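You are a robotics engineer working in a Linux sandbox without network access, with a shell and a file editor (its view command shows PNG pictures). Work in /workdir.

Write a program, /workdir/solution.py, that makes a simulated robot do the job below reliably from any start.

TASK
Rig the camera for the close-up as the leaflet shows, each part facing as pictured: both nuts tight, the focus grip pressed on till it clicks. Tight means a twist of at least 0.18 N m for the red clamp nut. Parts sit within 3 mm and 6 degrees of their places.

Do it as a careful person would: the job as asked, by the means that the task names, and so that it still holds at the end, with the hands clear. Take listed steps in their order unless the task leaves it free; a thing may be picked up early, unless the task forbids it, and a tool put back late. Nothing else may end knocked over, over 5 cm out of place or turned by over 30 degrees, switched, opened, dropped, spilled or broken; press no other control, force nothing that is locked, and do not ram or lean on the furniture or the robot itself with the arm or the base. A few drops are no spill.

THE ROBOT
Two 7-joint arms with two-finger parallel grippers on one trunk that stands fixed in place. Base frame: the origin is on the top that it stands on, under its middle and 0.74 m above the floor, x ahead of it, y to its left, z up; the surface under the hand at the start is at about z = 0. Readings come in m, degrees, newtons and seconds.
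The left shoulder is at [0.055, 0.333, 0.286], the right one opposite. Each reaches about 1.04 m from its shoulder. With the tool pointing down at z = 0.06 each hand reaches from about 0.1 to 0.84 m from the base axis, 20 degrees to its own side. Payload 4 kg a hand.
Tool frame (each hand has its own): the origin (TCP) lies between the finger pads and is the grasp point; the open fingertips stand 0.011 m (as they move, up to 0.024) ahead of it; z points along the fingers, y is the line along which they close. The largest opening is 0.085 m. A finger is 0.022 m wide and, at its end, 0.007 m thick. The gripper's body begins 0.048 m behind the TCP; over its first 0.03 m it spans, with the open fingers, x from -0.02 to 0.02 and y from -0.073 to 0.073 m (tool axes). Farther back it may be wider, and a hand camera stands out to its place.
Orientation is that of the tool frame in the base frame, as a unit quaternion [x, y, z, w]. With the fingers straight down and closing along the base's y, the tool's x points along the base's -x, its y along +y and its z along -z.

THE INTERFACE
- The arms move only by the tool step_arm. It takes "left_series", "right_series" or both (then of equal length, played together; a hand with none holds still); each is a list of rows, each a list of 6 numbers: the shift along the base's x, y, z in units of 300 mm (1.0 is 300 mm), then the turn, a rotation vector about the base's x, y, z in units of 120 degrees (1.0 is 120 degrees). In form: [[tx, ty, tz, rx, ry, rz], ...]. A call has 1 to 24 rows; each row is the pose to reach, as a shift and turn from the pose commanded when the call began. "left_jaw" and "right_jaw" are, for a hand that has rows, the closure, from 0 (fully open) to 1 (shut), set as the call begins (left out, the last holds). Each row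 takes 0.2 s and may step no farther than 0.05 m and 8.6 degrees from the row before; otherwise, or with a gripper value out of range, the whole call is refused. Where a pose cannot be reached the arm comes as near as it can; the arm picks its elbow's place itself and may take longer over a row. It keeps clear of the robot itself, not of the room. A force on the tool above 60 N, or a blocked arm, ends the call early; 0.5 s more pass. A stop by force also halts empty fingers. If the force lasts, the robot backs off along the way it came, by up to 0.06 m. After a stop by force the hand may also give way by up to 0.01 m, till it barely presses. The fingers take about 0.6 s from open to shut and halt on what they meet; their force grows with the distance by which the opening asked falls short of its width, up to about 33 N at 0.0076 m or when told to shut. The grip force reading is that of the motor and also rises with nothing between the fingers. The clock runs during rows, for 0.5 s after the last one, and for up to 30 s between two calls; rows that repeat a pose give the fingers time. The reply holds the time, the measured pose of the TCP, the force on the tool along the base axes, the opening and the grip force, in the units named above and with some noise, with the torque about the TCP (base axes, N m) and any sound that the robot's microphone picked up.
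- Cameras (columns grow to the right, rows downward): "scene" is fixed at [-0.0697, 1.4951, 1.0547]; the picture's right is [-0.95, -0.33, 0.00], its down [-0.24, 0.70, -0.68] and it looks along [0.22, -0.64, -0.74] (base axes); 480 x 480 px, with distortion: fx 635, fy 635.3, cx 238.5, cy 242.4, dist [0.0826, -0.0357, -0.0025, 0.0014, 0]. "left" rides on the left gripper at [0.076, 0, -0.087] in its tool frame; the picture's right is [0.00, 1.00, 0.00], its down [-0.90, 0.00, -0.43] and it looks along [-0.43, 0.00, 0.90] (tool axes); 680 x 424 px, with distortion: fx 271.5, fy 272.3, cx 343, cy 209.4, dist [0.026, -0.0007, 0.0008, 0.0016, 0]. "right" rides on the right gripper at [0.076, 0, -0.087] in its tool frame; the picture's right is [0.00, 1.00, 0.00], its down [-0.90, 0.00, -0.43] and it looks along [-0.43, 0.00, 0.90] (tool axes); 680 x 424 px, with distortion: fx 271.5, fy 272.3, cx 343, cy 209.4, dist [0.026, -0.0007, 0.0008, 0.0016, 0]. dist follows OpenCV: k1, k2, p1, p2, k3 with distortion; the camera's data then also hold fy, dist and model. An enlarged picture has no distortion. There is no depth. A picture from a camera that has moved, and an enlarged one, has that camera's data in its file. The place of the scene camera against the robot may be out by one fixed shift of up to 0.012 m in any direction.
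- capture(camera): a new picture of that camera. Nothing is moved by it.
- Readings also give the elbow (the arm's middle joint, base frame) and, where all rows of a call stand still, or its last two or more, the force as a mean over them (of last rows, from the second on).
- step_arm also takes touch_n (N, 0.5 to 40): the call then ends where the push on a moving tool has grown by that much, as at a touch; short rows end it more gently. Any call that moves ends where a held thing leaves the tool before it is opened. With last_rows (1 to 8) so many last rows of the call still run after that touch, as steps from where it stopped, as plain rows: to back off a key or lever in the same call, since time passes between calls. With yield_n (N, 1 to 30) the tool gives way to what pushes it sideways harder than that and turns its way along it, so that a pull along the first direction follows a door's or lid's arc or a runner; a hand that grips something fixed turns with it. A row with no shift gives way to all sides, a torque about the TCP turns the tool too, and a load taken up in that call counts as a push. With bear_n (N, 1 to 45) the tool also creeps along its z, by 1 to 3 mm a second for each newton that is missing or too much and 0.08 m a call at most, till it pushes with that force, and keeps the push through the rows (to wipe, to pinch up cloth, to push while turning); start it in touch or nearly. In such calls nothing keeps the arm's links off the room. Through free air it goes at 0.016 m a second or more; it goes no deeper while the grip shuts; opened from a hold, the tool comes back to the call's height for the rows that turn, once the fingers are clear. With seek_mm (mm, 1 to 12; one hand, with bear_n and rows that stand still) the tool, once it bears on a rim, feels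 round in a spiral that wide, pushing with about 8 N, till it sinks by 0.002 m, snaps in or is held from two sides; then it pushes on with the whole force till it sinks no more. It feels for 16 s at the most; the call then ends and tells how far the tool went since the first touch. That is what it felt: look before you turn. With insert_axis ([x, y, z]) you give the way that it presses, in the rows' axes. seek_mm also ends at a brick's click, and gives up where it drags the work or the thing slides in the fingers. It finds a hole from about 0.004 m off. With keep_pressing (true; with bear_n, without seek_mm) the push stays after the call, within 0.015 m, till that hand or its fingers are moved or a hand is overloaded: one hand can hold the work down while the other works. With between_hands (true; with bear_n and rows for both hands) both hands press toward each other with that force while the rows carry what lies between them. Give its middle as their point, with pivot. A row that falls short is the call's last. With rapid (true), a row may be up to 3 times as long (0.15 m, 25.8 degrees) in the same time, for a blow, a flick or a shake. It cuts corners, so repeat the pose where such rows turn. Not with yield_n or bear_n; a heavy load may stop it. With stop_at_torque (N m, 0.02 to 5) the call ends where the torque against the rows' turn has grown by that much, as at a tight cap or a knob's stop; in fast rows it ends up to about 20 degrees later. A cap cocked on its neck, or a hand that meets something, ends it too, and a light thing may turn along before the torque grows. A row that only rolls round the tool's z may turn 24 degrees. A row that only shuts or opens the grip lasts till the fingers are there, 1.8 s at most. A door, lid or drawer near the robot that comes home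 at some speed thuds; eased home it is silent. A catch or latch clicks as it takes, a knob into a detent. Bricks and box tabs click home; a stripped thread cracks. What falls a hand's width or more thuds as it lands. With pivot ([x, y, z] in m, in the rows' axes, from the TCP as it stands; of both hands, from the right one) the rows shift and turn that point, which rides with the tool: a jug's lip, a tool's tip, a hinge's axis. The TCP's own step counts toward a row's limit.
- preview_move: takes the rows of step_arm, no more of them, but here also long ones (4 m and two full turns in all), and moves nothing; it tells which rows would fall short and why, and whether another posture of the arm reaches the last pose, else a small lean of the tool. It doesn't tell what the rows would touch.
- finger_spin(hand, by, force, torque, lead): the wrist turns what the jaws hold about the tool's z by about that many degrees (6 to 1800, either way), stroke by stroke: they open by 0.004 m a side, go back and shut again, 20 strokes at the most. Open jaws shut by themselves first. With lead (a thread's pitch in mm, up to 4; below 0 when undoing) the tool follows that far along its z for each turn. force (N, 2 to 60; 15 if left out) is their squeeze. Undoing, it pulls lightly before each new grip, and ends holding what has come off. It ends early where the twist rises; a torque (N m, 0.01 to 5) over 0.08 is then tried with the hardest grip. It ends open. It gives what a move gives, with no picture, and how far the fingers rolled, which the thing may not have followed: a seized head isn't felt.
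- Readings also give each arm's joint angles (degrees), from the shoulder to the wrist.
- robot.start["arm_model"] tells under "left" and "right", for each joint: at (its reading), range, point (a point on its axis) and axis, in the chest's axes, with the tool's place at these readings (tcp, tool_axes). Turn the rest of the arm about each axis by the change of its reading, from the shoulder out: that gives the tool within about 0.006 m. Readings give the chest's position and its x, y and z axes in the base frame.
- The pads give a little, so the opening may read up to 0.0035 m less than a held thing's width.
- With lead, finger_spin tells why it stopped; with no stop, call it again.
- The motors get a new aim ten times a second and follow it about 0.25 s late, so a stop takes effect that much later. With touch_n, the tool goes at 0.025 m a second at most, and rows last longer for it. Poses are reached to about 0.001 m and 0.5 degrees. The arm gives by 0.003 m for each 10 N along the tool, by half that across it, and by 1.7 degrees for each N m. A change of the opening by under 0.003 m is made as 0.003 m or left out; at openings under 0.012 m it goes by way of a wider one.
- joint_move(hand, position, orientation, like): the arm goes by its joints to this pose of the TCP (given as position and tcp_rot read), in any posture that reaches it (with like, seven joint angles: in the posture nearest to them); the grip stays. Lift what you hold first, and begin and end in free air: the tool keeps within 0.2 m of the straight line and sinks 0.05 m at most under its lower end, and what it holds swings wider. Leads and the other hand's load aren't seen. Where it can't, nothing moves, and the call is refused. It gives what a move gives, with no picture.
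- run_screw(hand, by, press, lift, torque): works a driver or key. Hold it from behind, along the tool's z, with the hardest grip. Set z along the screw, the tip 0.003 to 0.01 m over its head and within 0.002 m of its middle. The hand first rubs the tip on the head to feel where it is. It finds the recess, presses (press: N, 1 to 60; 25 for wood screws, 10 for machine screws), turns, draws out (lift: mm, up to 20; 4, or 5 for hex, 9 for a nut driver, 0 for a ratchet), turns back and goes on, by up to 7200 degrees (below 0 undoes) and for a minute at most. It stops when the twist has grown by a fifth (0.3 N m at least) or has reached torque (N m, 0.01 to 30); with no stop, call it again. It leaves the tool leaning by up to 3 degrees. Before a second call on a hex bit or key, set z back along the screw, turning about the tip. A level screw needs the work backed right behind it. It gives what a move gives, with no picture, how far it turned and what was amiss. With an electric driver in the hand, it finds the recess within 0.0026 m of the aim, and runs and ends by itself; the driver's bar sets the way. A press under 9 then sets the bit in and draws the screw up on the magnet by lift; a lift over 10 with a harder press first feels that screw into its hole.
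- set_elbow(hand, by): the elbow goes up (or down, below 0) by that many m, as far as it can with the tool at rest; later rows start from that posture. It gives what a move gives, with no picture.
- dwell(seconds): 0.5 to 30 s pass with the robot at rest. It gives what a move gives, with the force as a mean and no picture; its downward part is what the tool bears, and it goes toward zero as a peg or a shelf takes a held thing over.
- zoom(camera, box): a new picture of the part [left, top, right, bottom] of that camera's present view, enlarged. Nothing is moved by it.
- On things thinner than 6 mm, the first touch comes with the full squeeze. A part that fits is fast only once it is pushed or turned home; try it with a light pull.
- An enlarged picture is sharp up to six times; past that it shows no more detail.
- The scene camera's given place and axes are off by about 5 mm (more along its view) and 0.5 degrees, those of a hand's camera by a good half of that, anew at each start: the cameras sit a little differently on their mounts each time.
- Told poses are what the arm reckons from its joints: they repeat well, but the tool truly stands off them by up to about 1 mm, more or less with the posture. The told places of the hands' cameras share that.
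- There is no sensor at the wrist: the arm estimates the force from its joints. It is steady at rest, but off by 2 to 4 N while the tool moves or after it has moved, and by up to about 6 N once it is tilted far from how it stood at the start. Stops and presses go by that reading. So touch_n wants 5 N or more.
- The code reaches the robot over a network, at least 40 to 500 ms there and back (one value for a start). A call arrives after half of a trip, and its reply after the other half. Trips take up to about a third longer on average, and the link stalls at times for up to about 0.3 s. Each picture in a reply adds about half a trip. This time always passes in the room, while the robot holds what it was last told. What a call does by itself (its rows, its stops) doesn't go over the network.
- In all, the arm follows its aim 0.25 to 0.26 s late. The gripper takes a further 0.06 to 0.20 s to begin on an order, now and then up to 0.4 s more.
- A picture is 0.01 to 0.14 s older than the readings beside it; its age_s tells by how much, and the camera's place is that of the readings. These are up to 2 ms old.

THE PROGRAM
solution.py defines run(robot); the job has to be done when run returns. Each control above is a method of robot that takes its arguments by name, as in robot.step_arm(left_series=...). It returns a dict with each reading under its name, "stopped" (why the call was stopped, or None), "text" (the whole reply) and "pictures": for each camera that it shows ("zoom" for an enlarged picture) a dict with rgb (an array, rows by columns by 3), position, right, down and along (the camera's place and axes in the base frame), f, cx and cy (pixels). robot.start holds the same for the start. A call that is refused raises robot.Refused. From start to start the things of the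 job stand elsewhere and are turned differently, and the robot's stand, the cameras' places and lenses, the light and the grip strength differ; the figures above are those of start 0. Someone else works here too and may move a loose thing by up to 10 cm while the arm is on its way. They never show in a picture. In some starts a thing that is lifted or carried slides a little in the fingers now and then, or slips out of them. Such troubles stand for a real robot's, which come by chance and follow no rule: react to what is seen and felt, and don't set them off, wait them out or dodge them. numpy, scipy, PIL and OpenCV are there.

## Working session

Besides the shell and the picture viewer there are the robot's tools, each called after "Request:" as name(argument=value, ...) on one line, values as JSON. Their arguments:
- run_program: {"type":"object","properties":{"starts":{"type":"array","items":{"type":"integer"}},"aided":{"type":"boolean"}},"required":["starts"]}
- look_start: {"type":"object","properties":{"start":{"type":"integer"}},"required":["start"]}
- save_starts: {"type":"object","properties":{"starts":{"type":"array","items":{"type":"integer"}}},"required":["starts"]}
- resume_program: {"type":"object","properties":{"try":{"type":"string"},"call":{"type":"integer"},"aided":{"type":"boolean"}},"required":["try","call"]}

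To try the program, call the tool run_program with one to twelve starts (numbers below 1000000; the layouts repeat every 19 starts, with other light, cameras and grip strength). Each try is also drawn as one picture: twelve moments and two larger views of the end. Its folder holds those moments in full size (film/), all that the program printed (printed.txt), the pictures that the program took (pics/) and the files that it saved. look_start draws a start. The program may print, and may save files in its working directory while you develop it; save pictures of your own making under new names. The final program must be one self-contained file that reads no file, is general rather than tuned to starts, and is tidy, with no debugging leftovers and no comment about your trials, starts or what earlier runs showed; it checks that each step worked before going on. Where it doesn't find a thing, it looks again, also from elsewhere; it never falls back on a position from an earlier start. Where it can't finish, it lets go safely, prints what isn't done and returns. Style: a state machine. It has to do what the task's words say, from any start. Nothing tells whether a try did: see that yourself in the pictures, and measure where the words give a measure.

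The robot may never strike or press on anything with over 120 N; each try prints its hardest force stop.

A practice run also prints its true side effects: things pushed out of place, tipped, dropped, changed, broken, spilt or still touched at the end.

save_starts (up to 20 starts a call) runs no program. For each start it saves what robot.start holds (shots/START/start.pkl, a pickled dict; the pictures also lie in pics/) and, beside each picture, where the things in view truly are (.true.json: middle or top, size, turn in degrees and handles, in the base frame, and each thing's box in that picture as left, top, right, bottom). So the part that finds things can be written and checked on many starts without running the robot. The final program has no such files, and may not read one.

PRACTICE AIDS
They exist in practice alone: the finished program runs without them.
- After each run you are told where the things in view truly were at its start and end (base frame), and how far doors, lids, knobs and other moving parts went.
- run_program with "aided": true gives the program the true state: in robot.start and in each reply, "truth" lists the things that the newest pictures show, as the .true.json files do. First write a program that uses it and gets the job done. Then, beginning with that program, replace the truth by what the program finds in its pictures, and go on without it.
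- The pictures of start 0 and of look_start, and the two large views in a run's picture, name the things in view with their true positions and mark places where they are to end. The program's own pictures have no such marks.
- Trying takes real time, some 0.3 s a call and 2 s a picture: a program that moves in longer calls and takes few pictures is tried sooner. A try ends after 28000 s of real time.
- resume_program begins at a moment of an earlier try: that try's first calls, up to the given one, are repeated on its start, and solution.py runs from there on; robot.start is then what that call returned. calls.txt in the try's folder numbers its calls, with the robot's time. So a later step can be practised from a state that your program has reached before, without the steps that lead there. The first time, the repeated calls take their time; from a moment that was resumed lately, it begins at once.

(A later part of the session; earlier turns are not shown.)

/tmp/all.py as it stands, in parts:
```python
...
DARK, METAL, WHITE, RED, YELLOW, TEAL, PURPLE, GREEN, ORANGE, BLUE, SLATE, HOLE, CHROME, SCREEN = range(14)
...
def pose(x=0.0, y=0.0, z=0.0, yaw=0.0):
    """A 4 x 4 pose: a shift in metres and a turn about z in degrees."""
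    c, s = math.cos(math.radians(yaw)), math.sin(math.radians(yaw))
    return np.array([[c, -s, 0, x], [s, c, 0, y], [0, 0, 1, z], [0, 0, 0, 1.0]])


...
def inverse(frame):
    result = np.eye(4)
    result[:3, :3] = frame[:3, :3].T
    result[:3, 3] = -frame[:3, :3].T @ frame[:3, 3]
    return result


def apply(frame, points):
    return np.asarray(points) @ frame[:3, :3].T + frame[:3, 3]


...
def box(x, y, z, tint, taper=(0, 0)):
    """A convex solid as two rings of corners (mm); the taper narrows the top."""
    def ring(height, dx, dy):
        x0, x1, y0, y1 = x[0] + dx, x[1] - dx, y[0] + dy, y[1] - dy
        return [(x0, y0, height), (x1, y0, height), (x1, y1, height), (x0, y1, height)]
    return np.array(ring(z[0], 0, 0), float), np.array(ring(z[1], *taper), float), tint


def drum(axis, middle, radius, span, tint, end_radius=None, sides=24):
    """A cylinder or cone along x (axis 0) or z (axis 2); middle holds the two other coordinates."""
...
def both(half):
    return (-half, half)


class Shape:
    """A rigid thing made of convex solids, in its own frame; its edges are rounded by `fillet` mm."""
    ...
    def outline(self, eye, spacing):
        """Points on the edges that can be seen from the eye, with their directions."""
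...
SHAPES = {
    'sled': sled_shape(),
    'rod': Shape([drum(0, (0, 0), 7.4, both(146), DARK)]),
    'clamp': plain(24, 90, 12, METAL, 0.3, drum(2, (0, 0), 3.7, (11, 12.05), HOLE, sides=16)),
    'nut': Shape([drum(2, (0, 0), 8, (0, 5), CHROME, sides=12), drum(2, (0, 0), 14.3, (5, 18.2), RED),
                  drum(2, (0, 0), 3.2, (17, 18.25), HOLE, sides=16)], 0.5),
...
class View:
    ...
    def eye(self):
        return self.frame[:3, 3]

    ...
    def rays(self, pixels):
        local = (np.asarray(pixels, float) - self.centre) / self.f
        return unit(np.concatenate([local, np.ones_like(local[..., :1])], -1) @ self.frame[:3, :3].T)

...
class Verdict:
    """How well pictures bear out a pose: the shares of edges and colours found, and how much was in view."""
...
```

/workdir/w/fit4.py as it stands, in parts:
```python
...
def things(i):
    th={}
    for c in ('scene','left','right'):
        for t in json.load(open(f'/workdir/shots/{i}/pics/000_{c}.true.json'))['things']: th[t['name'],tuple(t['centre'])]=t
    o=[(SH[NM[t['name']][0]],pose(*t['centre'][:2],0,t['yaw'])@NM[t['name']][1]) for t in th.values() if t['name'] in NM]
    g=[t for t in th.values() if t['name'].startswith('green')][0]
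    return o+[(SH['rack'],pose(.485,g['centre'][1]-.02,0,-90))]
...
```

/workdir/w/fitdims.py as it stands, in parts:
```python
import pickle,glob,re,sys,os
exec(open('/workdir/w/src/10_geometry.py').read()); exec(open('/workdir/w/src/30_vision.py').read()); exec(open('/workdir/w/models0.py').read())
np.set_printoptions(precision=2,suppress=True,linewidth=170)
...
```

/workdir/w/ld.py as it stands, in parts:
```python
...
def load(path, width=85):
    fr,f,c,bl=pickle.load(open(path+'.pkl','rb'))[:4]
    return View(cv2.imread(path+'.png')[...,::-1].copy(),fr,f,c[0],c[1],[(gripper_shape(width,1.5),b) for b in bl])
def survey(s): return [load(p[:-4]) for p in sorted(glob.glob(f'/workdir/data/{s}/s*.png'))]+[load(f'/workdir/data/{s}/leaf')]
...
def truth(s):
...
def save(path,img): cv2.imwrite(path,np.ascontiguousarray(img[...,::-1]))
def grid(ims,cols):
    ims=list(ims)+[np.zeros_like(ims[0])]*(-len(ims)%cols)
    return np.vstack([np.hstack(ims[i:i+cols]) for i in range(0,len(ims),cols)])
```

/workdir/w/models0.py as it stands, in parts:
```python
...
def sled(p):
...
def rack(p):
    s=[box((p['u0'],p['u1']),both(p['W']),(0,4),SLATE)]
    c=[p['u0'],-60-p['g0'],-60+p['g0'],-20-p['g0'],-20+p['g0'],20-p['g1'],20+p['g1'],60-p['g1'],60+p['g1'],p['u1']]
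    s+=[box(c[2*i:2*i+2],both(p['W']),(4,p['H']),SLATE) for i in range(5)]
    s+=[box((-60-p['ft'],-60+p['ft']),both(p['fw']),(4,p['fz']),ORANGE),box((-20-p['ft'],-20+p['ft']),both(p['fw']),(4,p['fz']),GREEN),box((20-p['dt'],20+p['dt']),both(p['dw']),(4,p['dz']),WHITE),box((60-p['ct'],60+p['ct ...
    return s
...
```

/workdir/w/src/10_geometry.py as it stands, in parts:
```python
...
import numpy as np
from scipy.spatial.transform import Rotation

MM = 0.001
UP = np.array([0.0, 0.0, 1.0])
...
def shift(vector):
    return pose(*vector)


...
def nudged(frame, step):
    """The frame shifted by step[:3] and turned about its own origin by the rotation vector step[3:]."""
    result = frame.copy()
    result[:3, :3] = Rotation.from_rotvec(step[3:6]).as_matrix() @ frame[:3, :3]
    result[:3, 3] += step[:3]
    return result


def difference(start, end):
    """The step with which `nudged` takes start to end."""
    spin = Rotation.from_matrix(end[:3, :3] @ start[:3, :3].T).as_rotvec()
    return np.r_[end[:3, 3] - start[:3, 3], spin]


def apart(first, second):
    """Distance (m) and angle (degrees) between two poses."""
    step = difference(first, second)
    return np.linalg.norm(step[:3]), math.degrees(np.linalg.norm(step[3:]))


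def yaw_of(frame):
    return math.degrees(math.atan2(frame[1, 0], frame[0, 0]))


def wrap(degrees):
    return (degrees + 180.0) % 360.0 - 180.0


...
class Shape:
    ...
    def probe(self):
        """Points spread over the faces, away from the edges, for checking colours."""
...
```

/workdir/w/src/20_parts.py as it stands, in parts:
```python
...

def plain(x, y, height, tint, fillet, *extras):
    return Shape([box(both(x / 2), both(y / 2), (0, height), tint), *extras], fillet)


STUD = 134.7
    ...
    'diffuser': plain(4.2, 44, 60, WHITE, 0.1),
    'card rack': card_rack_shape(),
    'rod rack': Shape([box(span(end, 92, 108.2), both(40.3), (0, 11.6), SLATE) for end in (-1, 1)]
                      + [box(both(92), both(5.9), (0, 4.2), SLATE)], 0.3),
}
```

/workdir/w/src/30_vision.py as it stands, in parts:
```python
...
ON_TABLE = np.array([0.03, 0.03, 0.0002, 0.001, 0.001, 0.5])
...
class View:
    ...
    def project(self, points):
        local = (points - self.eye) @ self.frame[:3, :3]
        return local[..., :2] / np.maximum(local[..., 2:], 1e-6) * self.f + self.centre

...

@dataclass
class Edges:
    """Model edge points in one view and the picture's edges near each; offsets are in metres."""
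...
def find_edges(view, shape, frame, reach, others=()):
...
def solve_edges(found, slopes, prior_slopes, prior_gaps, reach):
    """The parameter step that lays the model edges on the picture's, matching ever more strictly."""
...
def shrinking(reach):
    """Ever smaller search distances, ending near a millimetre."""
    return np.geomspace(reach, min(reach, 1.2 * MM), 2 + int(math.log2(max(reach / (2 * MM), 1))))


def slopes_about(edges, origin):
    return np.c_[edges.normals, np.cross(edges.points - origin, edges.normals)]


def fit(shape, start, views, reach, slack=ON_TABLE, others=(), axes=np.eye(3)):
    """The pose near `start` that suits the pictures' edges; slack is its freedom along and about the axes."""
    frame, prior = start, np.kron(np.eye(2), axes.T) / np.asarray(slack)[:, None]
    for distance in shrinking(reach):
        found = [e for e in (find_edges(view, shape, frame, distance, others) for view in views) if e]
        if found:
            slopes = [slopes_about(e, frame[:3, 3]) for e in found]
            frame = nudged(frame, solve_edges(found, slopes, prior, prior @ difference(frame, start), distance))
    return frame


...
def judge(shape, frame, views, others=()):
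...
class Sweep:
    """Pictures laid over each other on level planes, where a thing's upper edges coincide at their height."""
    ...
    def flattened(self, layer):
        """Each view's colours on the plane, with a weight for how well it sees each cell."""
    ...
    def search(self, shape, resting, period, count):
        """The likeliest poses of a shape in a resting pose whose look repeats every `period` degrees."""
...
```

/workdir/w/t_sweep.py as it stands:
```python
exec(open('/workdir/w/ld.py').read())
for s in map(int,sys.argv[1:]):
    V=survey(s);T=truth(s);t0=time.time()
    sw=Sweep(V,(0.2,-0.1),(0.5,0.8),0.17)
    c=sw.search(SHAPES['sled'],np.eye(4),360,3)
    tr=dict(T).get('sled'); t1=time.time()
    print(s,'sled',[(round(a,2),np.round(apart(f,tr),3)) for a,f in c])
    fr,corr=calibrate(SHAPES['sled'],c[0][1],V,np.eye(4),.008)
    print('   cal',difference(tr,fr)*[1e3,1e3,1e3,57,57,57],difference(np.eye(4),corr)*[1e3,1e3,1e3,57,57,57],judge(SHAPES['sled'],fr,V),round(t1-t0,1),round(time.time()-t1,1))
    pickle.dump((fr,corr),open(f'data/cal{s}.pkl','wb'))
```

```bash
cd /workdir; (python3 w/t_sweep2.py 0 1 2 3 4 5 6 8 9 > /tmp/o1 &  python3 w/t_sweep2.py 10 11 12 13 14 15 16 17 18 > /tmp/o2; wait) ; cat > /tmp/t3.py <<'E'
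exec(open('/workdir/w/ld.py').read())
from collections import defaultdict
tr=defaultdict(list);fa=defaultdict(list)
for s in range(19):
    C=pickle.load(open(f'data/cand{s}.pkl','rb')); T=truth(s)
    for n in SHAPES:
        c=[(Verdict(e,co,ex).score,a,d) for m,a,f,e,co,ex,d in C if m==n]
        k=sum(m==n for m,_ in T)
        if not k or not c: continue
        good=[x for x in c if x[2][0]<.008]; bad=[x for x in c if x[2][0]>.012]
        if len(good)<k: print('miss',s,n,[(round(x[0],2),round(x[2][0],3)) for x in c])
        for g in good:
            tr[n].append(g[0])
            if g[2][1]>5: print('yaw',s,n,round(g[2][1]),end='; ')
        if bad: fa[n].append(max(b[0] for b in bad))
print()
for n in tr: print(n.ljust(10),np.sort(tr[n])[:5].round(2),np.round(np.median(tr[n]),2),np.sort(fa[n])[-3:].round(2))
E
python3 /tmp/t3.py; grep -hE " (nut|grip) " /tmp/o1 /tmp/o2 | cut -c1-115
```

```text
miss 1 orange [(np.float64(0.23), np.float64(0.247)), (np.float64(0.36), np.float64(0.274)), (np.float64(0.29), np.float64(0.281)), (np.float64(0.16), np.float64(0.24)), (np.float64(0.29), np.float64(0.287))]
yaw 1 monitor 180; yaw 2 monitor 179; miss 4 orange [(np.float64(0.25), np.float64(0.247)), (np.float64(0.39), np.float64(0.274)), (np.float64(0.06), np.float64(0.331)), (np.float64(0.06), np.float64(0.331)), (np.float64(0.04), np.float64(0.291))]
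miss 5 battery [(np.float64(0.15), np.float64(0.021)), (np.float64(0.1), np.float64(0.262)), (np.float64(0.14), np.float64(0.629)), (np.float64(0.1), np.float64(0.606)), (np.float64(0.13), np.float64(0.442))]
miss 5 orange [(np.float64(0.24), np.float64(0.247)), (np.float64(0.2), np.float64(0.238)), (np.float64(0.23), np.float64(0.279)), (np.float64(0.06), np.float64(0.331)), (np.float64(0.04), np.float64(0.277))]
yaw 5 monitor 180; miss 6 monitor [(np.float64(0.29), np.float64(0.718)), (np.float64(0.3), np.float64(0.688)), (np.float64(0.29), np.float64(0.696)), (np.float64(0.31), np.float64(0.356)), (np.float64(0.22), np.float64(0.326))]
yaw 7 monitor 179; yaw 8 monitor 179; yaw 9 monitor 180; miss 10 rod [(np.float64(0.86), np.float64(0.002)), (np.float64(0.63), np.float64(0.009)), (np.float64(0.57), np.float64(0.036)), (np.float64(0.46), np.float64(0.021)), (np.float64(0.54), np.float64(0.09))]
yaw 10 monitor 179; yaw 11 cartridge 6; yaw 12 monitor 180; miss 18 orange [(np.float64(0.25), np.float64(0.291)), (np.float64(0.07), np.float64(0.661)), (np.float64(0.36), np.float64(0.266)), (np.float64(0.25), np.float64(0.274)), (np.float64(0.23), np.float64(0.227))]

rod        [0.55 0.75 0.77 0.79 0.8 ] 0.84 [0.71 0.72 0.77]
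clamp      [0.45 0.48 0.52 0.54 0.54] 0.62 [0.59 0.59 0.64]
camera     [0.43 0.47 0.5  0.51 0.55] 0.59 [0.26 0.27 0.27]
lens       [0.42 0.48 0.51 0.53 0.54] 0.57 [0.28 0.3  0.31]
cartridge  [0.28 0.31 0.33 0.33 0.33] 0.36 [0.18 0.19 0.19]
battery    [0.66 0.7  0.75 0.78 0.79] 0.81 [0.19 0.2  0.21]
hood       [0.49 0.61 0.66 0.8  0.82] 0.88 [0.39 0.42 0.45]
green      [0.41 0.41 0.41 0.43 0.44] 0.47 [0.19 0.19 0.2 ]
orange     [0.39 0.48 0.51 0.51 0.52] 0.52 [0.4  0.4  0.53]
bar        [0.38 0.43 0.45 0.45 0.45] 0.49 [0.32 0.33 0.34]
floodlight [0.36 0.45 0.5  0.53 0.56] 0.64 [0.17 0.22 0.22]
microphone [0.42 0.42 0.45 0.47 0.47] 0.5 [0.32 0.32 0.37]
monitor    [0.46 0.47 0.49 0.49 0.49] 0.72 [0.41 0.44 0.44]
diffuser   [0.32 0.33 0.35] 0.33 [0.24 0.28 0.39]
0 nut        0.72/0.96/0.76=0.77(0.21,0.14) 0.72/0.97/0.74=0.78(0.24,0.02) 0.37/0.49/0.60=0.34(0.22,-0.44) 0.11/0.8
0 grip       0.71/0.89/0.80=0.74(0.07,-0.19) 0.50/0.34/0.81=0.29(0.37,-0.32) 0.48/0.44/0.50=0.28(0.40,-0.19) 0.44/0
1 nut        0.74/0.92/0.74=0.73(0.48,0.33) 0.70/0.93/0.68=0.70(0.20,-0.09) 0.53/0.52/0.77=0.42(0.22,-0.44) 0.12/0.
1 grip       0.80/0.84/0.74=0.68(0.24,-0.02) 0.49/0.41/0.57=0.28(0.36,-0.23) 0.40/0.33/0.35=0.18(0.33,-0.14) 0.39/0
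2 nut        0.71/0.92/0.74=0.73(0.09,0.09) 0.63/0.92/0.66=0.69(0.24,-0.04) 0.36/0.48/0.73=0.36(0.22,-0.44) 0.14/0.
2 grip       0.68/0.86/0.73=0.68(0.14,-0.01) 0.46/0.45/0.43=0.26(0.40,-0.14) 0.42/0.45/0.54=0.30(0.36,-0.23) 0.42/0
3 nut        0.65/0.96/0.72=0.76(0.44,0.29) 0.55/0.97/0.60=0.68(0.41,-0.34) 0.45/0.48/0.69=0.36(0.22,-0.44) 0.13/0.
3 grip       0.57/0.69/0.82=0.59(0.09,-0.16) 0.46/0.35/0.76=0.29(0.42,-0.25) 0.43/0.37/0.70=0.29(0.39,-0.20) 0.40/0
4 nut        0.71/0.88/0.72=0.68(0.19,0.09) 0.67/0.94/0.74=0.74(0.07,0.09) 0.56/0.46/0.80=0.38(0.22,-0.45) 0.12/0.4
4 grip       0.82/0.79/0.73=0.63(0.37,-0.19) 0.55/0.33/0.72=0.26(0.33,-0.38) 0.52/0.48/0.43=0.28(0.38,-0.26) 0.49/0
5 nut        0.66/0.83/0.66=0.63(0.42,0.20) 0.63/0.78/0.68=0.58(0.20,0.23) 0.53/0.52/0.79=0.42(0.22,-0.44) 0.12/0.2
5 grip       0.78/0.85/0.70=0.65(0.30,-0.31) 0.46/0.40/0.62=0.28(0.35,-0.21) 0.45/0.33/0.57=0.23(0.37,-0.09) 0.44/0
6 nut        0.60/0.70/0.55=0.47(0.08,-0.19) 0.52/0.88/0.61=0.62(0.15,-0.01) 0.32/0.50/0.56=0.33(0.22,-0.44) 0.13/0
6 grip       0.67/0.83/0.80=0.68(0.15,-0.25) 0.42/0.39/0.53=0.26(0.34,-0.09) 0.40/0.39/0.61=0.27(0.20,-0.20) 0.39/0
8 nut        0.46/0.85/0.57=0.59(0.23,0.17) 0.44/0.84/0.59=0.59(0.16,0.18) 0.40/0.56/0.60=0.38(0.22,-0.44) 0.12/0.3
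8 grip       0.51/0.68/0.67=0.51(0.12,0.06) 0.44/0.42/0.55=0.28(0.21,-0.20) 0.43/0.34/0.50=0.22(0.37,-0.08) 0.41/0.
9 nut        0.67/0.87/0.70=0.67(0.22,0.06) 0.64/0.79/0.66=0.58(0.26,0.25) 0.55/0.52/0.79=0.42(0.22,-0.45) 0.11/0.3
9 grip       0.70/0.89/0.84=0.75(0.12,0.04) 0.50/0.40/0.55=0.26(0.31,-0.32) 0.46/0.30/0.39=0.17(0.33,-0.14) 0.46/0.
10 nut        0.72/0.93/0.69=0.71(0.19,-0.18) 0.66/0.91/0.69=0.70(0.24,0.03) 0.48/0.61/0.75=0.48(0.22,-0.44) 0.12/0
10 grip       0.72/0.89/0.80=0.75(0.18,0.14) 0.48/0.40/0.48=0.25(0.28,-0.20) 0.44/0.36/0.47=0.22(0.37,-0.08) 0.43/0
11 nut        0.71/0.88/0.72=0.67(0.08,-0.23) 0.60/0.76/0.58=0.52(0.11,-0.14) 0.54/0.46/0.66=0.34(0.23,-0.42) 0.12/
11 grip       0.76/0.84/0.77=0.69(0.17,-0.17) 0.47/0.39/0.54=0.26(0.40,-0.20) 0.40/0.37/0.66=0.27(0.29,-0.33) 0.39/
12 nut        0.51/0.80/0.63=0.58(0.26,0.28) 0.46/0.64/0.52=0.42(0.14,-0.05) 0.42/0.59/0.64=0.43(0.22,-0.44) 0.11/0
12 grip       0.68/0.77/0.73=0.61(0.20,0.04) 0.44/0.38/0.57=0.26(0.39,-0.25) 0.42/0.29/0.47=0.18(0.37,-0.08) 0.39/0
13 nut        0.69/0.85/0.72=0.65(0.15,0.01) 0.68/0.86/0.72=0.67(0.24,0.12) 0.55/0.54/0.76=0.43(0.22,-0.44) 0.13/0.
13 grip       0.73/0.84/0.80=0.70(0.21,-0.10) 0.47/0.39/0.33=0.20(0.33,-0.13) 0.46/0.36/0.48=0.22(0.38,-0.19) 0.44/
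14 nut        0.48/0.84/0.63=0.61(0.16,0.16) 0.48/0.82/0.59=0.57(0.17,0.08) 0.46/0.65/0.70=0.50(0.22,-0.44) 0.12/0.
14 grip       0.79/0.89/0.81=0.75(0.17,-0.28) 0.44/0.51/0.52=0.33(0.24,-0.21) 0.43/0.36/0.51=0.23(0.37,-0.08) 0.41/
15 nut        0.57/0.83/0.62=0.60(0.16,-0.04) 0.56/0.85/0.62=0.61(0.16,0.05) 0.53/0.41/0.79=0.33(0.22,-0.42) 0.12/0
15 grip       0.77/0.91/0.83=0.78(0.12,0.13) 0.52/0.43/0.57=0.29(0.40,-0.19) 0.48/0.30/0.63=0.22(0.28,-0.19) 0.42/0
16 nut        0.58/0.83/0.65=0.60(0.08,-0.15) 0.53/0.76/0.56=0.52(0.24,0.01) 0.48/0.48/0.61=0.34(0.22,-0.44) 0.11/0
16 grip       0.64/0.71/0.73=0.56(0.20,-0.10) 0.40/0.29/0.64=0.21(0.41,-0.20) 0.38/0.27/0.46=0.17(0.37,-0.08) 0.36/
17 nut        0.71/0.95/0.68=0.71(0.15,-0.13) 0.67/0.85/0.68=0.63(0.08,-0.03) 0.55/0.44/0.76=0.35(0.22,-0.44) 0.13/
17 grip       0.72/0.78/0.76=0.63(0.13,-0.22) 0.44/0.52/0.48=0.32(0.25,-0.10) 0.39/0.35/0.35=0.18(0.33,-0.14) 0.39/
18 nut        0.60/0.93/0.63=0.67(0.32,-0.25) 0.54/0.90/0.66=0.67(0.14,-0.05) 0.35/0.56/0.58=0.37(0.22,-0.44) 0.14/
18 grip       0.76/0.87/0.73=0.69(0.20,-0.10) 0.46/0.40/0.41=0.23(0.40,-0.14) 0.42/0.30/0.47=0.19(0.37,-0.08) 0.41/
```

```bash
cd /workdir; cat > /tmp/t3.py <<'E'
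exec(open('/workdir/w/ld.py').read())
s=7;V=survey(s);sled,corr=pickle.load(open(f'data/cal{s}.pkl','rb'))
for v in V: v.frame=v.frame@corr
def tri(*o):
    rs=[(V[k].eye,V[k].rays(np.array([[u,w]]))[0]) for k,u,w in o]
    A=sum(np.eye(3)-np.outer(r,r) for o,r in rs); b=sum((np.eye(3)-np.outer(r,r))@o for o,r in rs)
    p=np.linalg.solve(A,b); return p-[0,.16,0],np.array([np.linalg.norm(np.cross(p-o,r)) for o,r in rs])
def lev(k,u,w,z=0):
    r=V[k].rays(np.array([[u,w]]))[0]; return V[k].eye+r*(z-V[k].eye[2])/r[2]-[0,.16,0]
print('BL',tri((4,308,229),(1,578,151),(5,146,95)))
print('BR',lev(6,370,168),lev(8,236,284))
print('base back left',lev(2,542,174),lev(4,302,113),'back right',lev(4,565,102),lev(8,158,226))
print('second BL',lev(6,512,69),lev(8,338,161),'its base back',lev(8,245,72))
r=V[4].rays(np.array([[254,142]]))[0]; 
for y in (.37,.375,.38): print('TL',V[4].eye+r*(y-V[4].eye[1])/r[1])
r=V[6].rays(np.array([[288,1]]))[0]; 
for y in (-.05,-.055,-.06): print('TR',V[6].eye+r*(y-V[6].eye[1])/r[1])
print('table corner',lev(1,220,228),lev(2,462,112),lev(4,192,119))
print('cradle',lev(3,324,141,.005))
E
python3 /tmp/t3.py
```

```text
BL (array([0.52 , 0.21 , 0.008]), array([0.003, 0.002, 0.003]))
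BR [ 0.521 -0.208  0.   ] [ 0.546 -0.201  0.   ]
base back left [0.712 0.207 0.   ] [0.713 0.209 0.   ] back right [ 0.713 -0.212  0.   ] [ 0.713 -0.207 -0.   ]
second BL [ 0.519 -0.48   0.   ] [ 0.521 -0.476  0.   ] its base back [ 0.739 -0.512  0.   ]
TL [0.67  0.37  0.265]
TL [0.67  0.375 0.249]
TL [0.67  0.38  0.232]
TR [ 0.668 -0.05   0.263]
TR [ 0.686 -0.055  0.227]
TR [ 0.703 -0.06   0.192]
table corner [-0.083  0.389  0.   ] [0.71  0.386 0.   ] [0.711 0.385 0.   ]
cradle [0.334 0.25  0.005]
```

```bash
cd /workdir
python3 - <<'E'
p='/workdir/w/src/20_parts.py'; s=open(p).read()
s=s.replace('''def plain(x, y''','''def sloped(foot, top, half, height, tint):
    """A solid whose extent in x changes from foot to top."""
    return box(foot, both(half), (0, 0), tint)[0], box(top, both(half), (height, height), tint)[0], tint


def trunk_shape():
    pole = drum(2, (0, 0), 19, (110, 0), DARK, sides=8)[0], drum(2, (-170, 0), 24, (800, 0), DARK, sides=8)[0], DARK
    return Shape([drum(2, (0, 0), 45, (0, 92), DARK, sides=12), box((-110, 72), both(27), (92, 122), DARK), pole])


def plain(x, y''')
s=s.replace('''                      + [box(both(92), both(5.9), (0, 4.2), SLATE)], 0.3),
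}''','''                      + [box(both(92), both(5.9), (0, 4.2), SLATE)], 0.3),
    'leaflet': Shape([sloped((0, 3), (149, 152), 210, 262, WHITE)]),
    'leaflet stand': Shape([sloped((0, 193), (149, 155), 211, 264, WHITE)]),
    'trunk': trunk_shape(),
    'column': Shape([drum(2, (0, 0), 47, (0, 190), WHITE, sides=16), drum(2, (0, 0), 62, (190, 340), WHITE, sides=16)]),
}''')
open(p,'w').write(s)
E
cat > /tmp/t3.py <<'E'
exec(open('/workdir/w/ld.py').read())
ims=[]
for s,ks in((7,(5,7)),(13,(3,4)),(1,(2,4))):
  V=survey(s);sled,corr=pickle.load(open(f'data/cal{s}.pkl','rb'))
  for k in ks:
    v=V[k]; v.frame=v.frame@corr; im=v.rgb.copy()
    for n,fr in (('trunk',np.eye(4)),('column',pose(.06,.33)),('column',pose(.06,-.33)),('leaflet',pose(.52,sled[1,3]))):
        sh=SHAPES[n]; p,_=sh.outline(apply(inverse(fr),v.eye),.003)
        for q in v.project(apply(fr,p)).round().astype(int):
            if 0<=q[0]<680 and 0<=q[1]<423: im[q[1],q[0]]=(0,255,0)
    ims.append(im)
save('w/a.png',grid(ims,2))
E
python3 /tmp/t3.py
```

```text
(no output)
```

View /workdir/w/a.png

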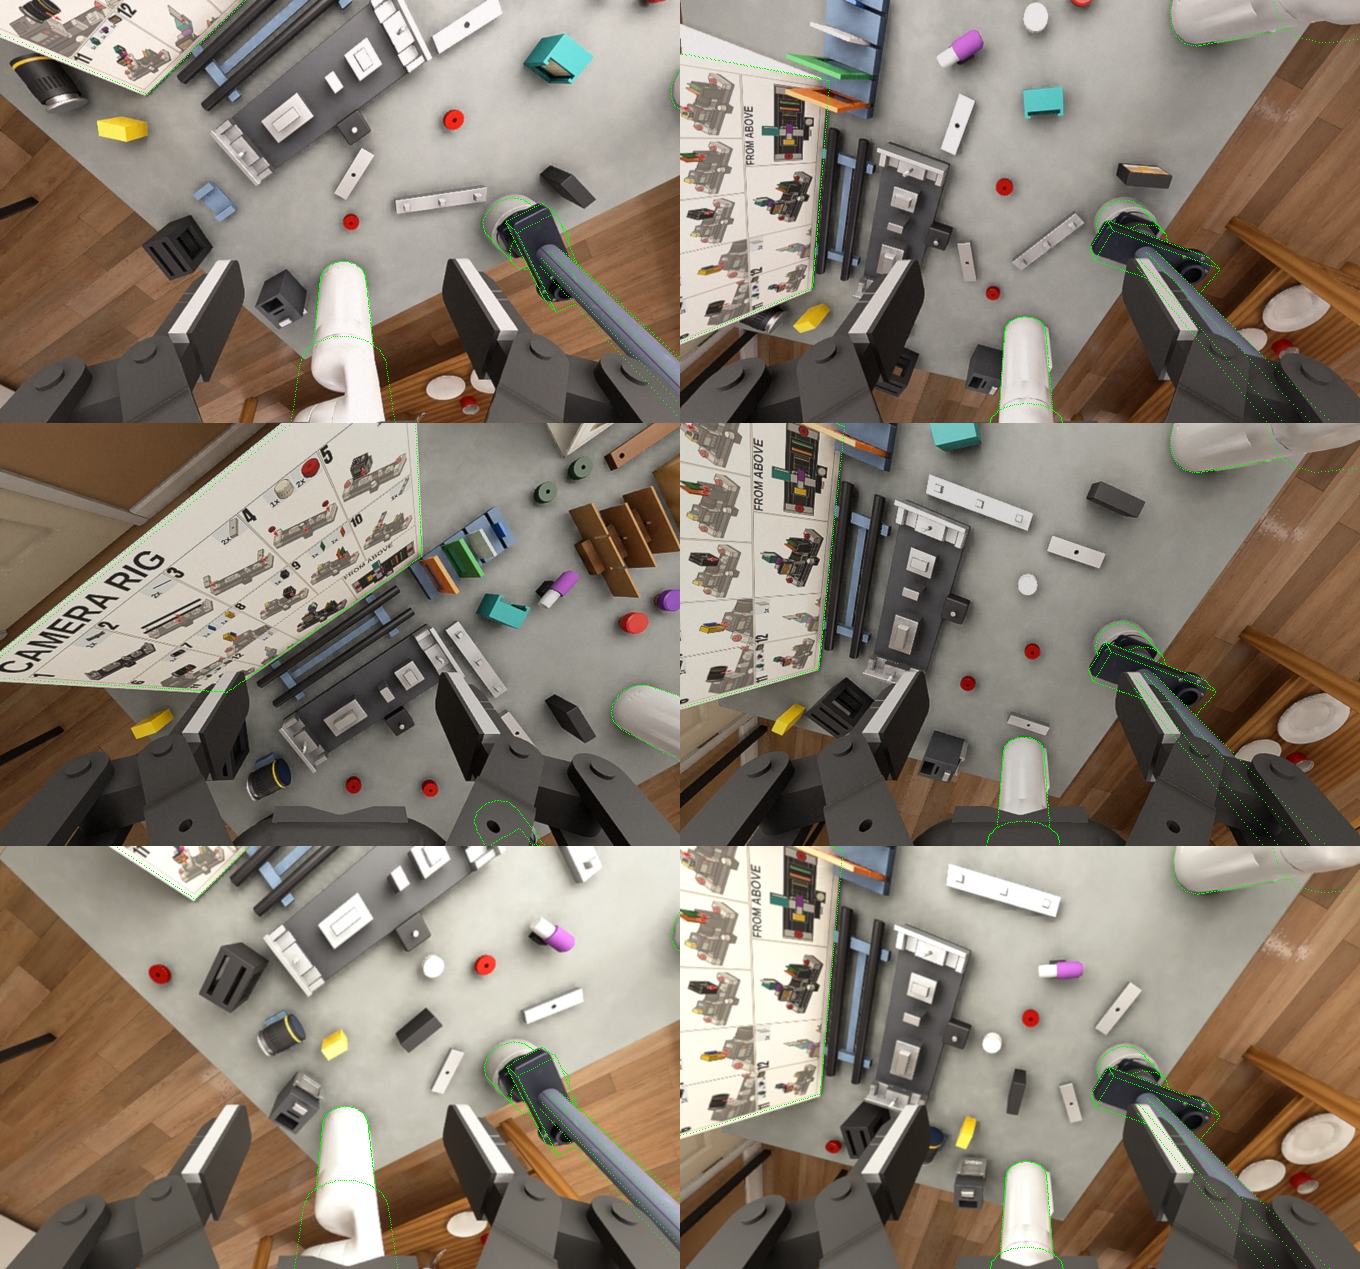

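```bash
cd /workdir; python3 - <<'E'
p='/workdir/w/src/20_parts.py'; s=open(p).read()
s=s.replace("""    return Shape([drum(2, (0, 0), 45, (0, 92), DARK, sides=12), box((-110, 72), both(27), (92, 122), DARK), pole])""",
"""    return Shape([drum(2, (0, 0), 46, (0, 55), DARK, sides=12), drum(2, (0, 0), 36, (55, 92), DARK, sides=12),
                  box((-110, 73), both(27), (92, 122), DARK), pole])""")
s=s.replace("drum(2, (0, 0), 47, (0, 190), WHITE, sides=16)","drum(2, (0, 0), 48, (0, 190), WHITE, sides=16)")
s+='''

@dataclass(frozen=True)
class Hold:
    """A way to grip a part: closing along its y (across 0) or its x (across 90), with sizes in mm."""
    across: float
    width: float
    tips: float
    spot: tuple = (0, 0)
    cost: float = 0.0


@dataclass(frozen=True)
class Kind:
    """How a part is told apart and handled; heights are in mm.

    period: its look repeats every so many degrees about z (0 for a round one)
    proof: the least score that counts as having found it
    rest: its origin's height where it lies ready
    guide: how far above its seat the guides begin
    drop: how far above its seat it is let go
    pitch: how far the hand may lean while fitting it
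    """
    period: int
    proof: float
    holds: tuple = ()
    rest: float = 0.0
    guide: float = 0.0
    drop: float = 0.0
    pitch: float = 36.0


def card(thickness, width, height, exposed, guide, proof):
    holds = (Hold(90, thickness, height - exposed), Hold(0, width, height - exposed, cost=6))
    return Kind(180, proof, holds, rest=4, guide=guide)


KINDS = {
    'sled': Kind(360, 0.33),
    'card rack': Kind(180, 0.3),
    'rod rack': Kind(180, 0.33),
    'rod': Kind(180, 0.5, (Hold(0, 14.8, -4.5, (-2, 0)),), rest=13.6, guide=24, pitch=24),
    'camera': Kind(360, 0.35, (Hold(0, 58, 42, (-1, 0)), Hold(0, 58, 56, (-1, 0), 0.6), Hold(90, 70, 56, cost=2)), guide=13),
    'hood': Kind(180, 0.45, (Hold(90, 48, 65), Hold(0, 76, 52, cost=0.4), Hold(90, 48, 45, cost=0.1)), guide=10),
    'lens': Kind(360, 0.35, (Hold(0, 48, -9, (2, 0)),), rest=24.7, guide=60),
    'bar': Kind(180, 0.35, (Hold(90, 26, 3, (0, 27)), Hold(90, 26, 3, (0, -27))), guide=10, pitch=24),
    'floodlight': Kind(360, 0.3, (Hold(0, 54, 22, (1, 0)), Hold(90, 36.8, 26, (4.4, 0), 2)), guide=12, drop=0.7),
    'battery': Kind(180, 0.4, (Hold(0, 37, 35), Hold(90, 21, 30, cost=1)), guide=33),
    'microphone': Kind(360, 0.38, (Hold(0, 24, 9),), guide=12, drop=0.4),
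    'monitor': Kind(360, 0.45, (Hold(0, 22, 28), Hold(90, 68, 28, cost=0.6)), guide=12, drop=0.7),
    'clamp': Kind(180, 0.42, (Hold(90, 24, 6, cost=0.1), Hold(90, 24, 2)), guide=27, drop=3.6, pitch=0),
    'grip': Kind(0, 0.42, (Hold(0, 31, 5),), guide=13, pitch=0),
    'nut': Kind(0, 0.4, (Hold(0, 28.6, 6.5),), guide=15, pitch=0),
    'green': card(6, 60, 85, 16, 66, 0.3),
    'orange': card(6, 60, 85, 16, 66, 0.33),
    'cartridge': card(4.1, 24, 36, 11.5, 23, 0.23),
    'diffuser': card(4.2, 44, 60, 16, 40, 0.26),
}
CARDS = ('green', 'orange', 'cartridge', 'diffuser')

# The leaflet's steps in their order: the part, what it sits on, and where in that thing's frame.
LEAFLET = [
    ('rod', 'sled', (0, 30, 29.8)), ('rod', 'sled', (0, -30, 29.8)),
    ('clamp', 'sled', (-134.5, 0, 37.3)), ('clamp', 'sled', (134.5, 0, 37.3)),
    ('nut', 'sled', (-STUD, 0, 49.3)), ('nut', 'sled', (STUD, 0, 49.3)), ('grip', 'sled', (20, -68, 30)),
    ('camera', 'sled', (-50, 0, 39.8)),
    ('lens', 'camera', (66.9, 0, 37.6)),
    ('cartridge', 'camera', (-0.55, 0, 49.8)), ('battery', 'camera', (-20, 0, 39.8)),
    ('hood', 'sled', (80, 0, 37.8)),
    ('orange', 'hood', (-12, 0, 13)), ('green', 'hood', (12, 0, 13)),
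    ('bar', 'camera', (21, 0, 71.8)),
    ('microphone', 'bar', (0, 0, 14)), ('floodlight', 'bar', (0, 60, 14)), ('monitor', 'bar', (0, -60, 14)),
    ('diffuser', 'floodlight', (16.6, 0, 7)),
]
'''
open(p,'w').write(s)

p='/workdir/w/src/30_vision.py'; s=open(p).read()
old=s[s.index("def fit(shape, start"):s.index("@dataclass\nclass Verdict")]
new='''def edges_of(pieces, frame, views, reach, others):
    """The edges of a rigid set of (shape, pose within the frame) pieces, which may hide each other."""
    placed = [(shape, frame @ offset) for shape, offset in pieces]
    found = (find_edges(view, *piece, reach, placed[:i] + placed[i + 1:] + list(others))
             for view in views for i, piece in enumerate(placed))
    return [edges for edges in found if edges]


def fit(pieces, start, views, reach, slack=ON_TABLE, others=(), axes=np.eye(3)):
    """The pose near `start` that suits the pictures' edges; slack is its freedom along and about the axes."""
    frame, prior = start, np.kron(np.eye(2), axes.T) / np.asarray(slack)[:, None]
    for distance in shrinking(reach):
        found = edges_of(pieces, frame, views, distance, others)
        if found:
            slopes = [slopes_about(e, frame[:3, 3]) for e in found]
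            frame = nudged(frame, solve_edges(found, slopes, prior, prior @ difference(frame, start), distance))
    return frame


def calibrate(pieces, frame, views, correction, reach, others=()):
    """Fits a thing on the table and the camera's seat on the hand together, and corrects the views."""
    start = frame
    prior = np.diag(1 / np.r_[ON_TABLE, [2.5 * MM] * 3, [math.radians(0.35)] * 3])
    for distance in [reach, *shrinking(reach), 1.2 * MM]:
        found = edges_of(pieces, frame, views, distance, others)
        if not found:
            break
        slopes = [np.c_[slopes_about(e, frame[:3, 3]),
                        -slopes_about(e, e.view.eye) @ np.kron(np.eye(2), e.view.frame[:3, :3])] for e in found]
        gaps = np.r_[difference(frame, start), difference(correction, np.eye(4))]
        step = solve_edges(found, slopes, prior, prior @ gaps, distance)
        frame, change = nudged(frame, step[:6]), nudged(np.eye(4), step[6:])
        correction = correction @ change
        for view in views:
            view.frame = view.frame @ change
    return frame, correction


def alone(shape):
    return [(shape, np.eye(4))]


'''
s=s.replace(old,new)
open(p,'w').write(s)
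E
cat > w/src/40_bench.py <<'E'


# ---------------------------------------------------------------- what stands on the table

@dataclass(eq=False)
class Thing:
    """A recognised thing; `local` is its pose in its host's frame, or in the base frame if it has no host."""
    kind: str
    local: np.ndarray
    host: 'Thing' = None

    @property
    def shape(self):
        return SHAPES[self.kind]

    @property
    def frame(self):
        return self.host.frame @ self.local if self.host else self.local

    @property
    def centre(self):
        return apply(self.frame, self.shape.middle)

    def put(self, frame, host=None):
        self.host, self.local = host, inverse(host.frame) @ frame if host else frame


def nearest_gap(points, solids, limit):
    """The least distance of the points from the (shape, pose) pairs, up to a limit."""
    low, high = points.min(0), points.max(0)
    for shape, frame in solids:
        corners = apply(frame, shape.corners)
        if (corners.min(0) - limit < high).all() and (corners.max(0) + limit > low).all():
            local = (points - frame[:3, 3]) @ frame[:3, :3]
            local = local[((local > shape.low - max(limit, 0)) & (local < shape.high + max(limit, 0))).all(1)]
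            if len(local):
                limit = min(limit, shape.distance(local).min())
    return limit


def table_slack(kind):
    """The lens may lie in its cradle, and a rod in its rack or beside it."""
    return ON_TABLE + np.array([0, 0, {'lens': 3, 'rod': 1}.get(kind, 0) * MM, 0, 0, 0])


class Bench:
    """The recognised things, the fixed obstacles and a map of where the table is bare."""

    def __init__(self, shoulders):
        self.things = []
        self.robot = [(SHAPES['trunk'], np.eye(4))] + [(SHAPES['column'], pose(*at[:2])) for at in shoulders]
        self.stands = []
        self.cells, self.bare = np.zeros((0, 3)), np.zeros(0, bool)
        self.clutter = None
        self.rejected = []

    def all_of(self, kind):
        return [thing for thing in self.things if thing.kind == kind]

    @property
    def sled(self):
        return self.all_of('sled')[0]

    def family(self, thing):
        """The thing and all that is mounted on it."""
        return [thing] + [member for child in self.things if child.host is thing for member in self.family(child)]

    def pieces(self, thing):
        return [(member.shape, inverse(thing.frame) @ member.frame) for member in self.family(thing)]

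    def solids(self, *without):
        return [(thing.shape, thing.frame) for thing in self.things if thing not in without] + self.robot + self.stands

    def missing(self, kind):
        return max(sum(step[0] == kind for step in LEAFLET), 1) - len(self.all_of(kind))

    def is_taken(self, shape, frame):
        """Whether a thing at this pose would lie inside something known."""
        core = apply(frame, (shape.probe[::4] + shape.middle) / 2)
        inside = sum(other.distance(apply(inverse(at), core)) < 0 for other, at in self.solids())
        return np.mean(inside > 0) > 0.12

    def best_match(self, kind, frame, views, reach, others):
        """Fits a kind near a pose, also turned end for end if that looks alike; gives its verdict and pose."""
        shape, starts = SHAPES[kind], [frame]
        if KINDS[kind].period == 360 and kind != 'sled':
            starts.append(frame @ shift(shape.middle) @ pose(yaw=180) @ shift(-shape.middle))
        frames = [fit(alone(shape), start, views, reach, table_slack(kind), others) for start in starts]
        return max(((judge(shape, at, views, others), at) for at in frames), key=lambda pair: pair[0].score)

    def recognise(self, kind, sweep, restings=None):
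        """Adds as many things of a kind as are missing and can be made out in the sweep."""
        shape, traits = SHAPES[kind], KINDS[kind]
        guesses = [guess for resting in restings or [pose(z=traits.rest * MM)]
                   for guess in sweep.search(shape, resting, traits.period or 1, 14)]
        guesses = [frame for _, frame in sorted(guesses, key=lambda guess: -guess[0])
                   if not any(name == kind and apart(frame, at)[0] < 0.015 for name, at in self.rejected)]
        while self.missing(kind) > 0:
            others = self.solids()
            guesses = [frame for frame in guesses if not self.is_taken(shape, frame)]
            matches = [self.best_match(kind, frame, sweep.views, 5 * MM, others) for frame in guesses[:4]]
            matches = [(verdict.score, at) for verdict, at in matches if not self.is_taken(shape, at)]
            score, frame = max(matches, key=lambda pair: pair[0], default=(0, None))
            if score < traits.proof:
                return
            self.things.append(Thing(kind, frame))

    def recognise_all(self, views):
        """Looks for everything that is missing in the kit's part of the table, large things first."""
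        y = self.sled.frame[1, 3]
        sweep = Sweep(views, (-0.04, y - 0.46), (0.7, y + 0.42), 0.16)
        for kind in KINDS:
            if self.missing(kind) > 0 and kind in CARDS and self.all_of('card rack'):
                middle = self.all_of('card rack')[0].frame[:2, 3]
                self.recognise(kind, Sweep(views, middle - 0.08, middle + 0.08))
            if self.missing(kind) > 0:
                self.recognise(kind, sweep)
            if kind == 'rod rack' and not self.stands:
                self.place_leaflets(views)
        return sweep

    def place_leaflets(self, views):
        """The leaflet leans behind the racks; the place to its right belongs to another job's leaflet."""
        guesses = [pose(*(rack.frame[:2, 3] + offset)) for kind, offset in
                   (('card rack', (0.035, 0.26)), ('rod rack', (0.045, 0))) for rack in self.all_of(kind)]
        guesses.append(pose(*(self.sled.frame[:2, 3] + (0.15, 0))))
        slack = ON_TABLE * [1, 1, 1, 1, 1, 0.05]
        frames = [fit(alone(SHAPES['leaflet']), guess, views, 0.012, slack, self.solids()) for guess in guesses]
        frame = max(frames, key=lambda at: judge(SHAPES['leaflet'], at, views, self.solids()).edges)
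        self.stands = [(SHAPES['leaflet stand'], frame @ pose(y=y)) for y in (0, -0.68)]

    def map_table(self, sweep):
        """Marks where the table is bare, and where something low stands that is no part of the kit."""
        shares = []
        for layer in (0, 3):
            plain_sum, total = 0, 0
            for image, weight, view in sweep.flattened(layer):
                colours = cv2.blur(image / view.grey, (3, 3))
                value, spread = colours.max(2), np.ptp(colours, axis=2)
                plain_sum += weight * ((spread < 0.11 * value) & (value > 0.55) & (value < 1.42))
                total += weight
            shares.append((plain_sum / (total + 1e-6), total))
        step = (slice(sweep.pad, -sweep.pad, 3),) * 2
        self.cells = np.dstack([sweep.grid[step], np.full(sweep.grid[step].shape[:2], 0.01)]).reshape(-1, 3)
        self.bare = ((shares[0][0] > 0.5) & (shares[0][1] > 0.3))[step].ravel()
        foreign = ((shares[1][0] < 0.12) & (shares[1][1] > 0.6))[step].ravel()
        for shape, frame in self.solids():
            foreign &= shape.distance(apply(inverse(frame), self.cells)) > 0.016
        self.clutter = cKDTree(np.vstack([self.cells[foreign], -UP]))

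    def free_spots(self):
        """Places on bare table near the sled, each with the radius that is free round it."""
        taken = ~self.bare
        for shape, frame in self.solids():
            taken |= shape.distance(apply(inverse(frame), self.cells)) < 0.004
        room = cKDTree(self.cells[taken]).query(self.cells)[0]
        offset = self.cells - self.sled.centre
        room[(np.abs(offset[:, 1]) > 0.37) | (self.cells[:, 0] > 0.5) | (self.cells[:, 0] < 0.05)] = 0
        spots = []
        while room.max() > 0.025 and len(spots) < 14:
            best = room.argmax()
            spots.append((self.cells[best, :2], room[best]))
            room[np.linalg.norm(self.cells - self.cells[best], axis=1) < 0.06] = 0
        return spots
E
sed -i 's/^from scipy.spatial.transform import Rotation/from scipy.spatial import cKDTree\nfrom scipy.spatial.transform import Rotation/' w/src/10_geometry.py
cat > w/t_bench.py <<'E'
exec(open('/workdir/w/ld.py').read())
for s in map(int,sys.argv[1:]):
    V=survey(s);T=truth(s);t0=time.time()
    sled,corr=pickle.load(open(f'data/cal{s}.pkl','rb'))
    b=Bench([(.06,.33),(.06,-.33)])
    for v in V: v.frame=v.frame@corr; v.blockers+=b.robot
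    b.things.append(Thing('sled',sled))
    sw=b.recognise_all(V); t1=time.time(); b.map_table(sw)
    msg=[]
    for t in b.things:
        P=KINDS[t.kind].period or 1
        d=[(np.linalg.norm(t.frame[:3,3]-g[:3,3]),abs(wrap((yaw_of(t.frame)-yaw_of(g))*360/P))*P/360) for m,g in T if m==t.kind]
        if d and (min(d)[0]>.004 or min(d)[1]>3): msg.append(f'{t.kind} {min(d)[0]*1e3:.0f}mm {min(d)[1]:.0f}deg')
        if t.kind=='nut' and t.frame[1,3]-sled[1,3]<-.4: msg.append('LID')
    print(s,'missing',[k for k in KINDS if b.missing(k)],msg,'leaflet',b.stands[0][1][:2,3],round(yaw_of(b.stands[0][1]),1),f'{t1-t0:.0f}s {time.time()-t1:.1f}s',flush=True)
    pickle.dump(([(t.kind,t.frame) for t in b.things],[f for _,f in b.stands],b.cells,b.bare,b.clutter.data),open(f'data/bench{s}.pkl','wb'))
E
python3 w/t_bench.py 0 1 2 3 4 5 6 7 8 9 > /tmp/o1 2>&1 &  python3 w/t_bench.py 10 11 12 13 14 15 16 17 18 > /tmp/o2 2>&1; wait; cat /tmp/o1 /tmp/o2
```

```text
0 missing [] ['microphone 2mm 3deg'] leaflet [0.516 0.66 ] 0.0 19s 0.6s
1 missing [] ['cartridge 1mm 3deg'] leaflet [0.519 0.058] -0.4 18s 0.9s
2 missing ['cartridge'] [] leaflet [0.519 0.551] 0.4 19s 0.8s
3 missing [] ['cartridge 2mm 5deg'] leaflet [0.516 0.36 ] -0.0 22s 0.7s
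4 missing ['rod rack'] [] leaflet [0.518 0.06 ] 0.2 17s 0.7s
5 missing ['battery'] ['cartridge 1mm 5deg'] leaflet [0.515 0.06 ] 0.3 17s 0.6s
6 missing [] ['microphone 2mm 3deg', 'cartridge 0mm 3deg'] leaflet [0.515 0.36 ] 0.2 22s 1.2s
7 missing [] [] leaflet [0.519 0.161] 0.6 28s 1.0s
8 missing [] [] leaflet [0.519 0.161] 0.4 24s 1.0s
9 missing [] ['microphone 2mm 3deg', 'cartridge 1mm 4deg'] leaflet [0.516 0.061] 0.2 19s 0.6s
10 missing [] ['rod 9mm 3deg', 'microphone 2mm 3deg'] leaflet [0.52  0.161] 0.6 24s 0.8s
11 missing [] ['cartridge 1mm 7deg'] leaflet [0.519 0.257] -0.0 23s 0.8s
12 missing [] ['microphone 3mm 4deg'] leaflet [0.521 0.161] 0.6 23s 1.2s
13 missing ['rod rack'] [] leaflet [0.519 0.061] 0.5 16s 0.7s
14 missing [] [] leaflet [0.52  0.161] 0.6 24s 1.0s
15 missing [] ['cartridge 1mm 3deg'] leaflet [0.513 0.361] 0.0 24s 0.8s
16 missing [] ['microphone 3mm 4deg'] leaflet [0.519 0.26 ] 0.8 25s 1.0s
17 missing [] [] leaflet [0.517 0.061] 0.2 21s 0.7s
18 missing ['rod rack'] [] leaflet [0.516 0.61 ] 0.1 20s 0.9s
```

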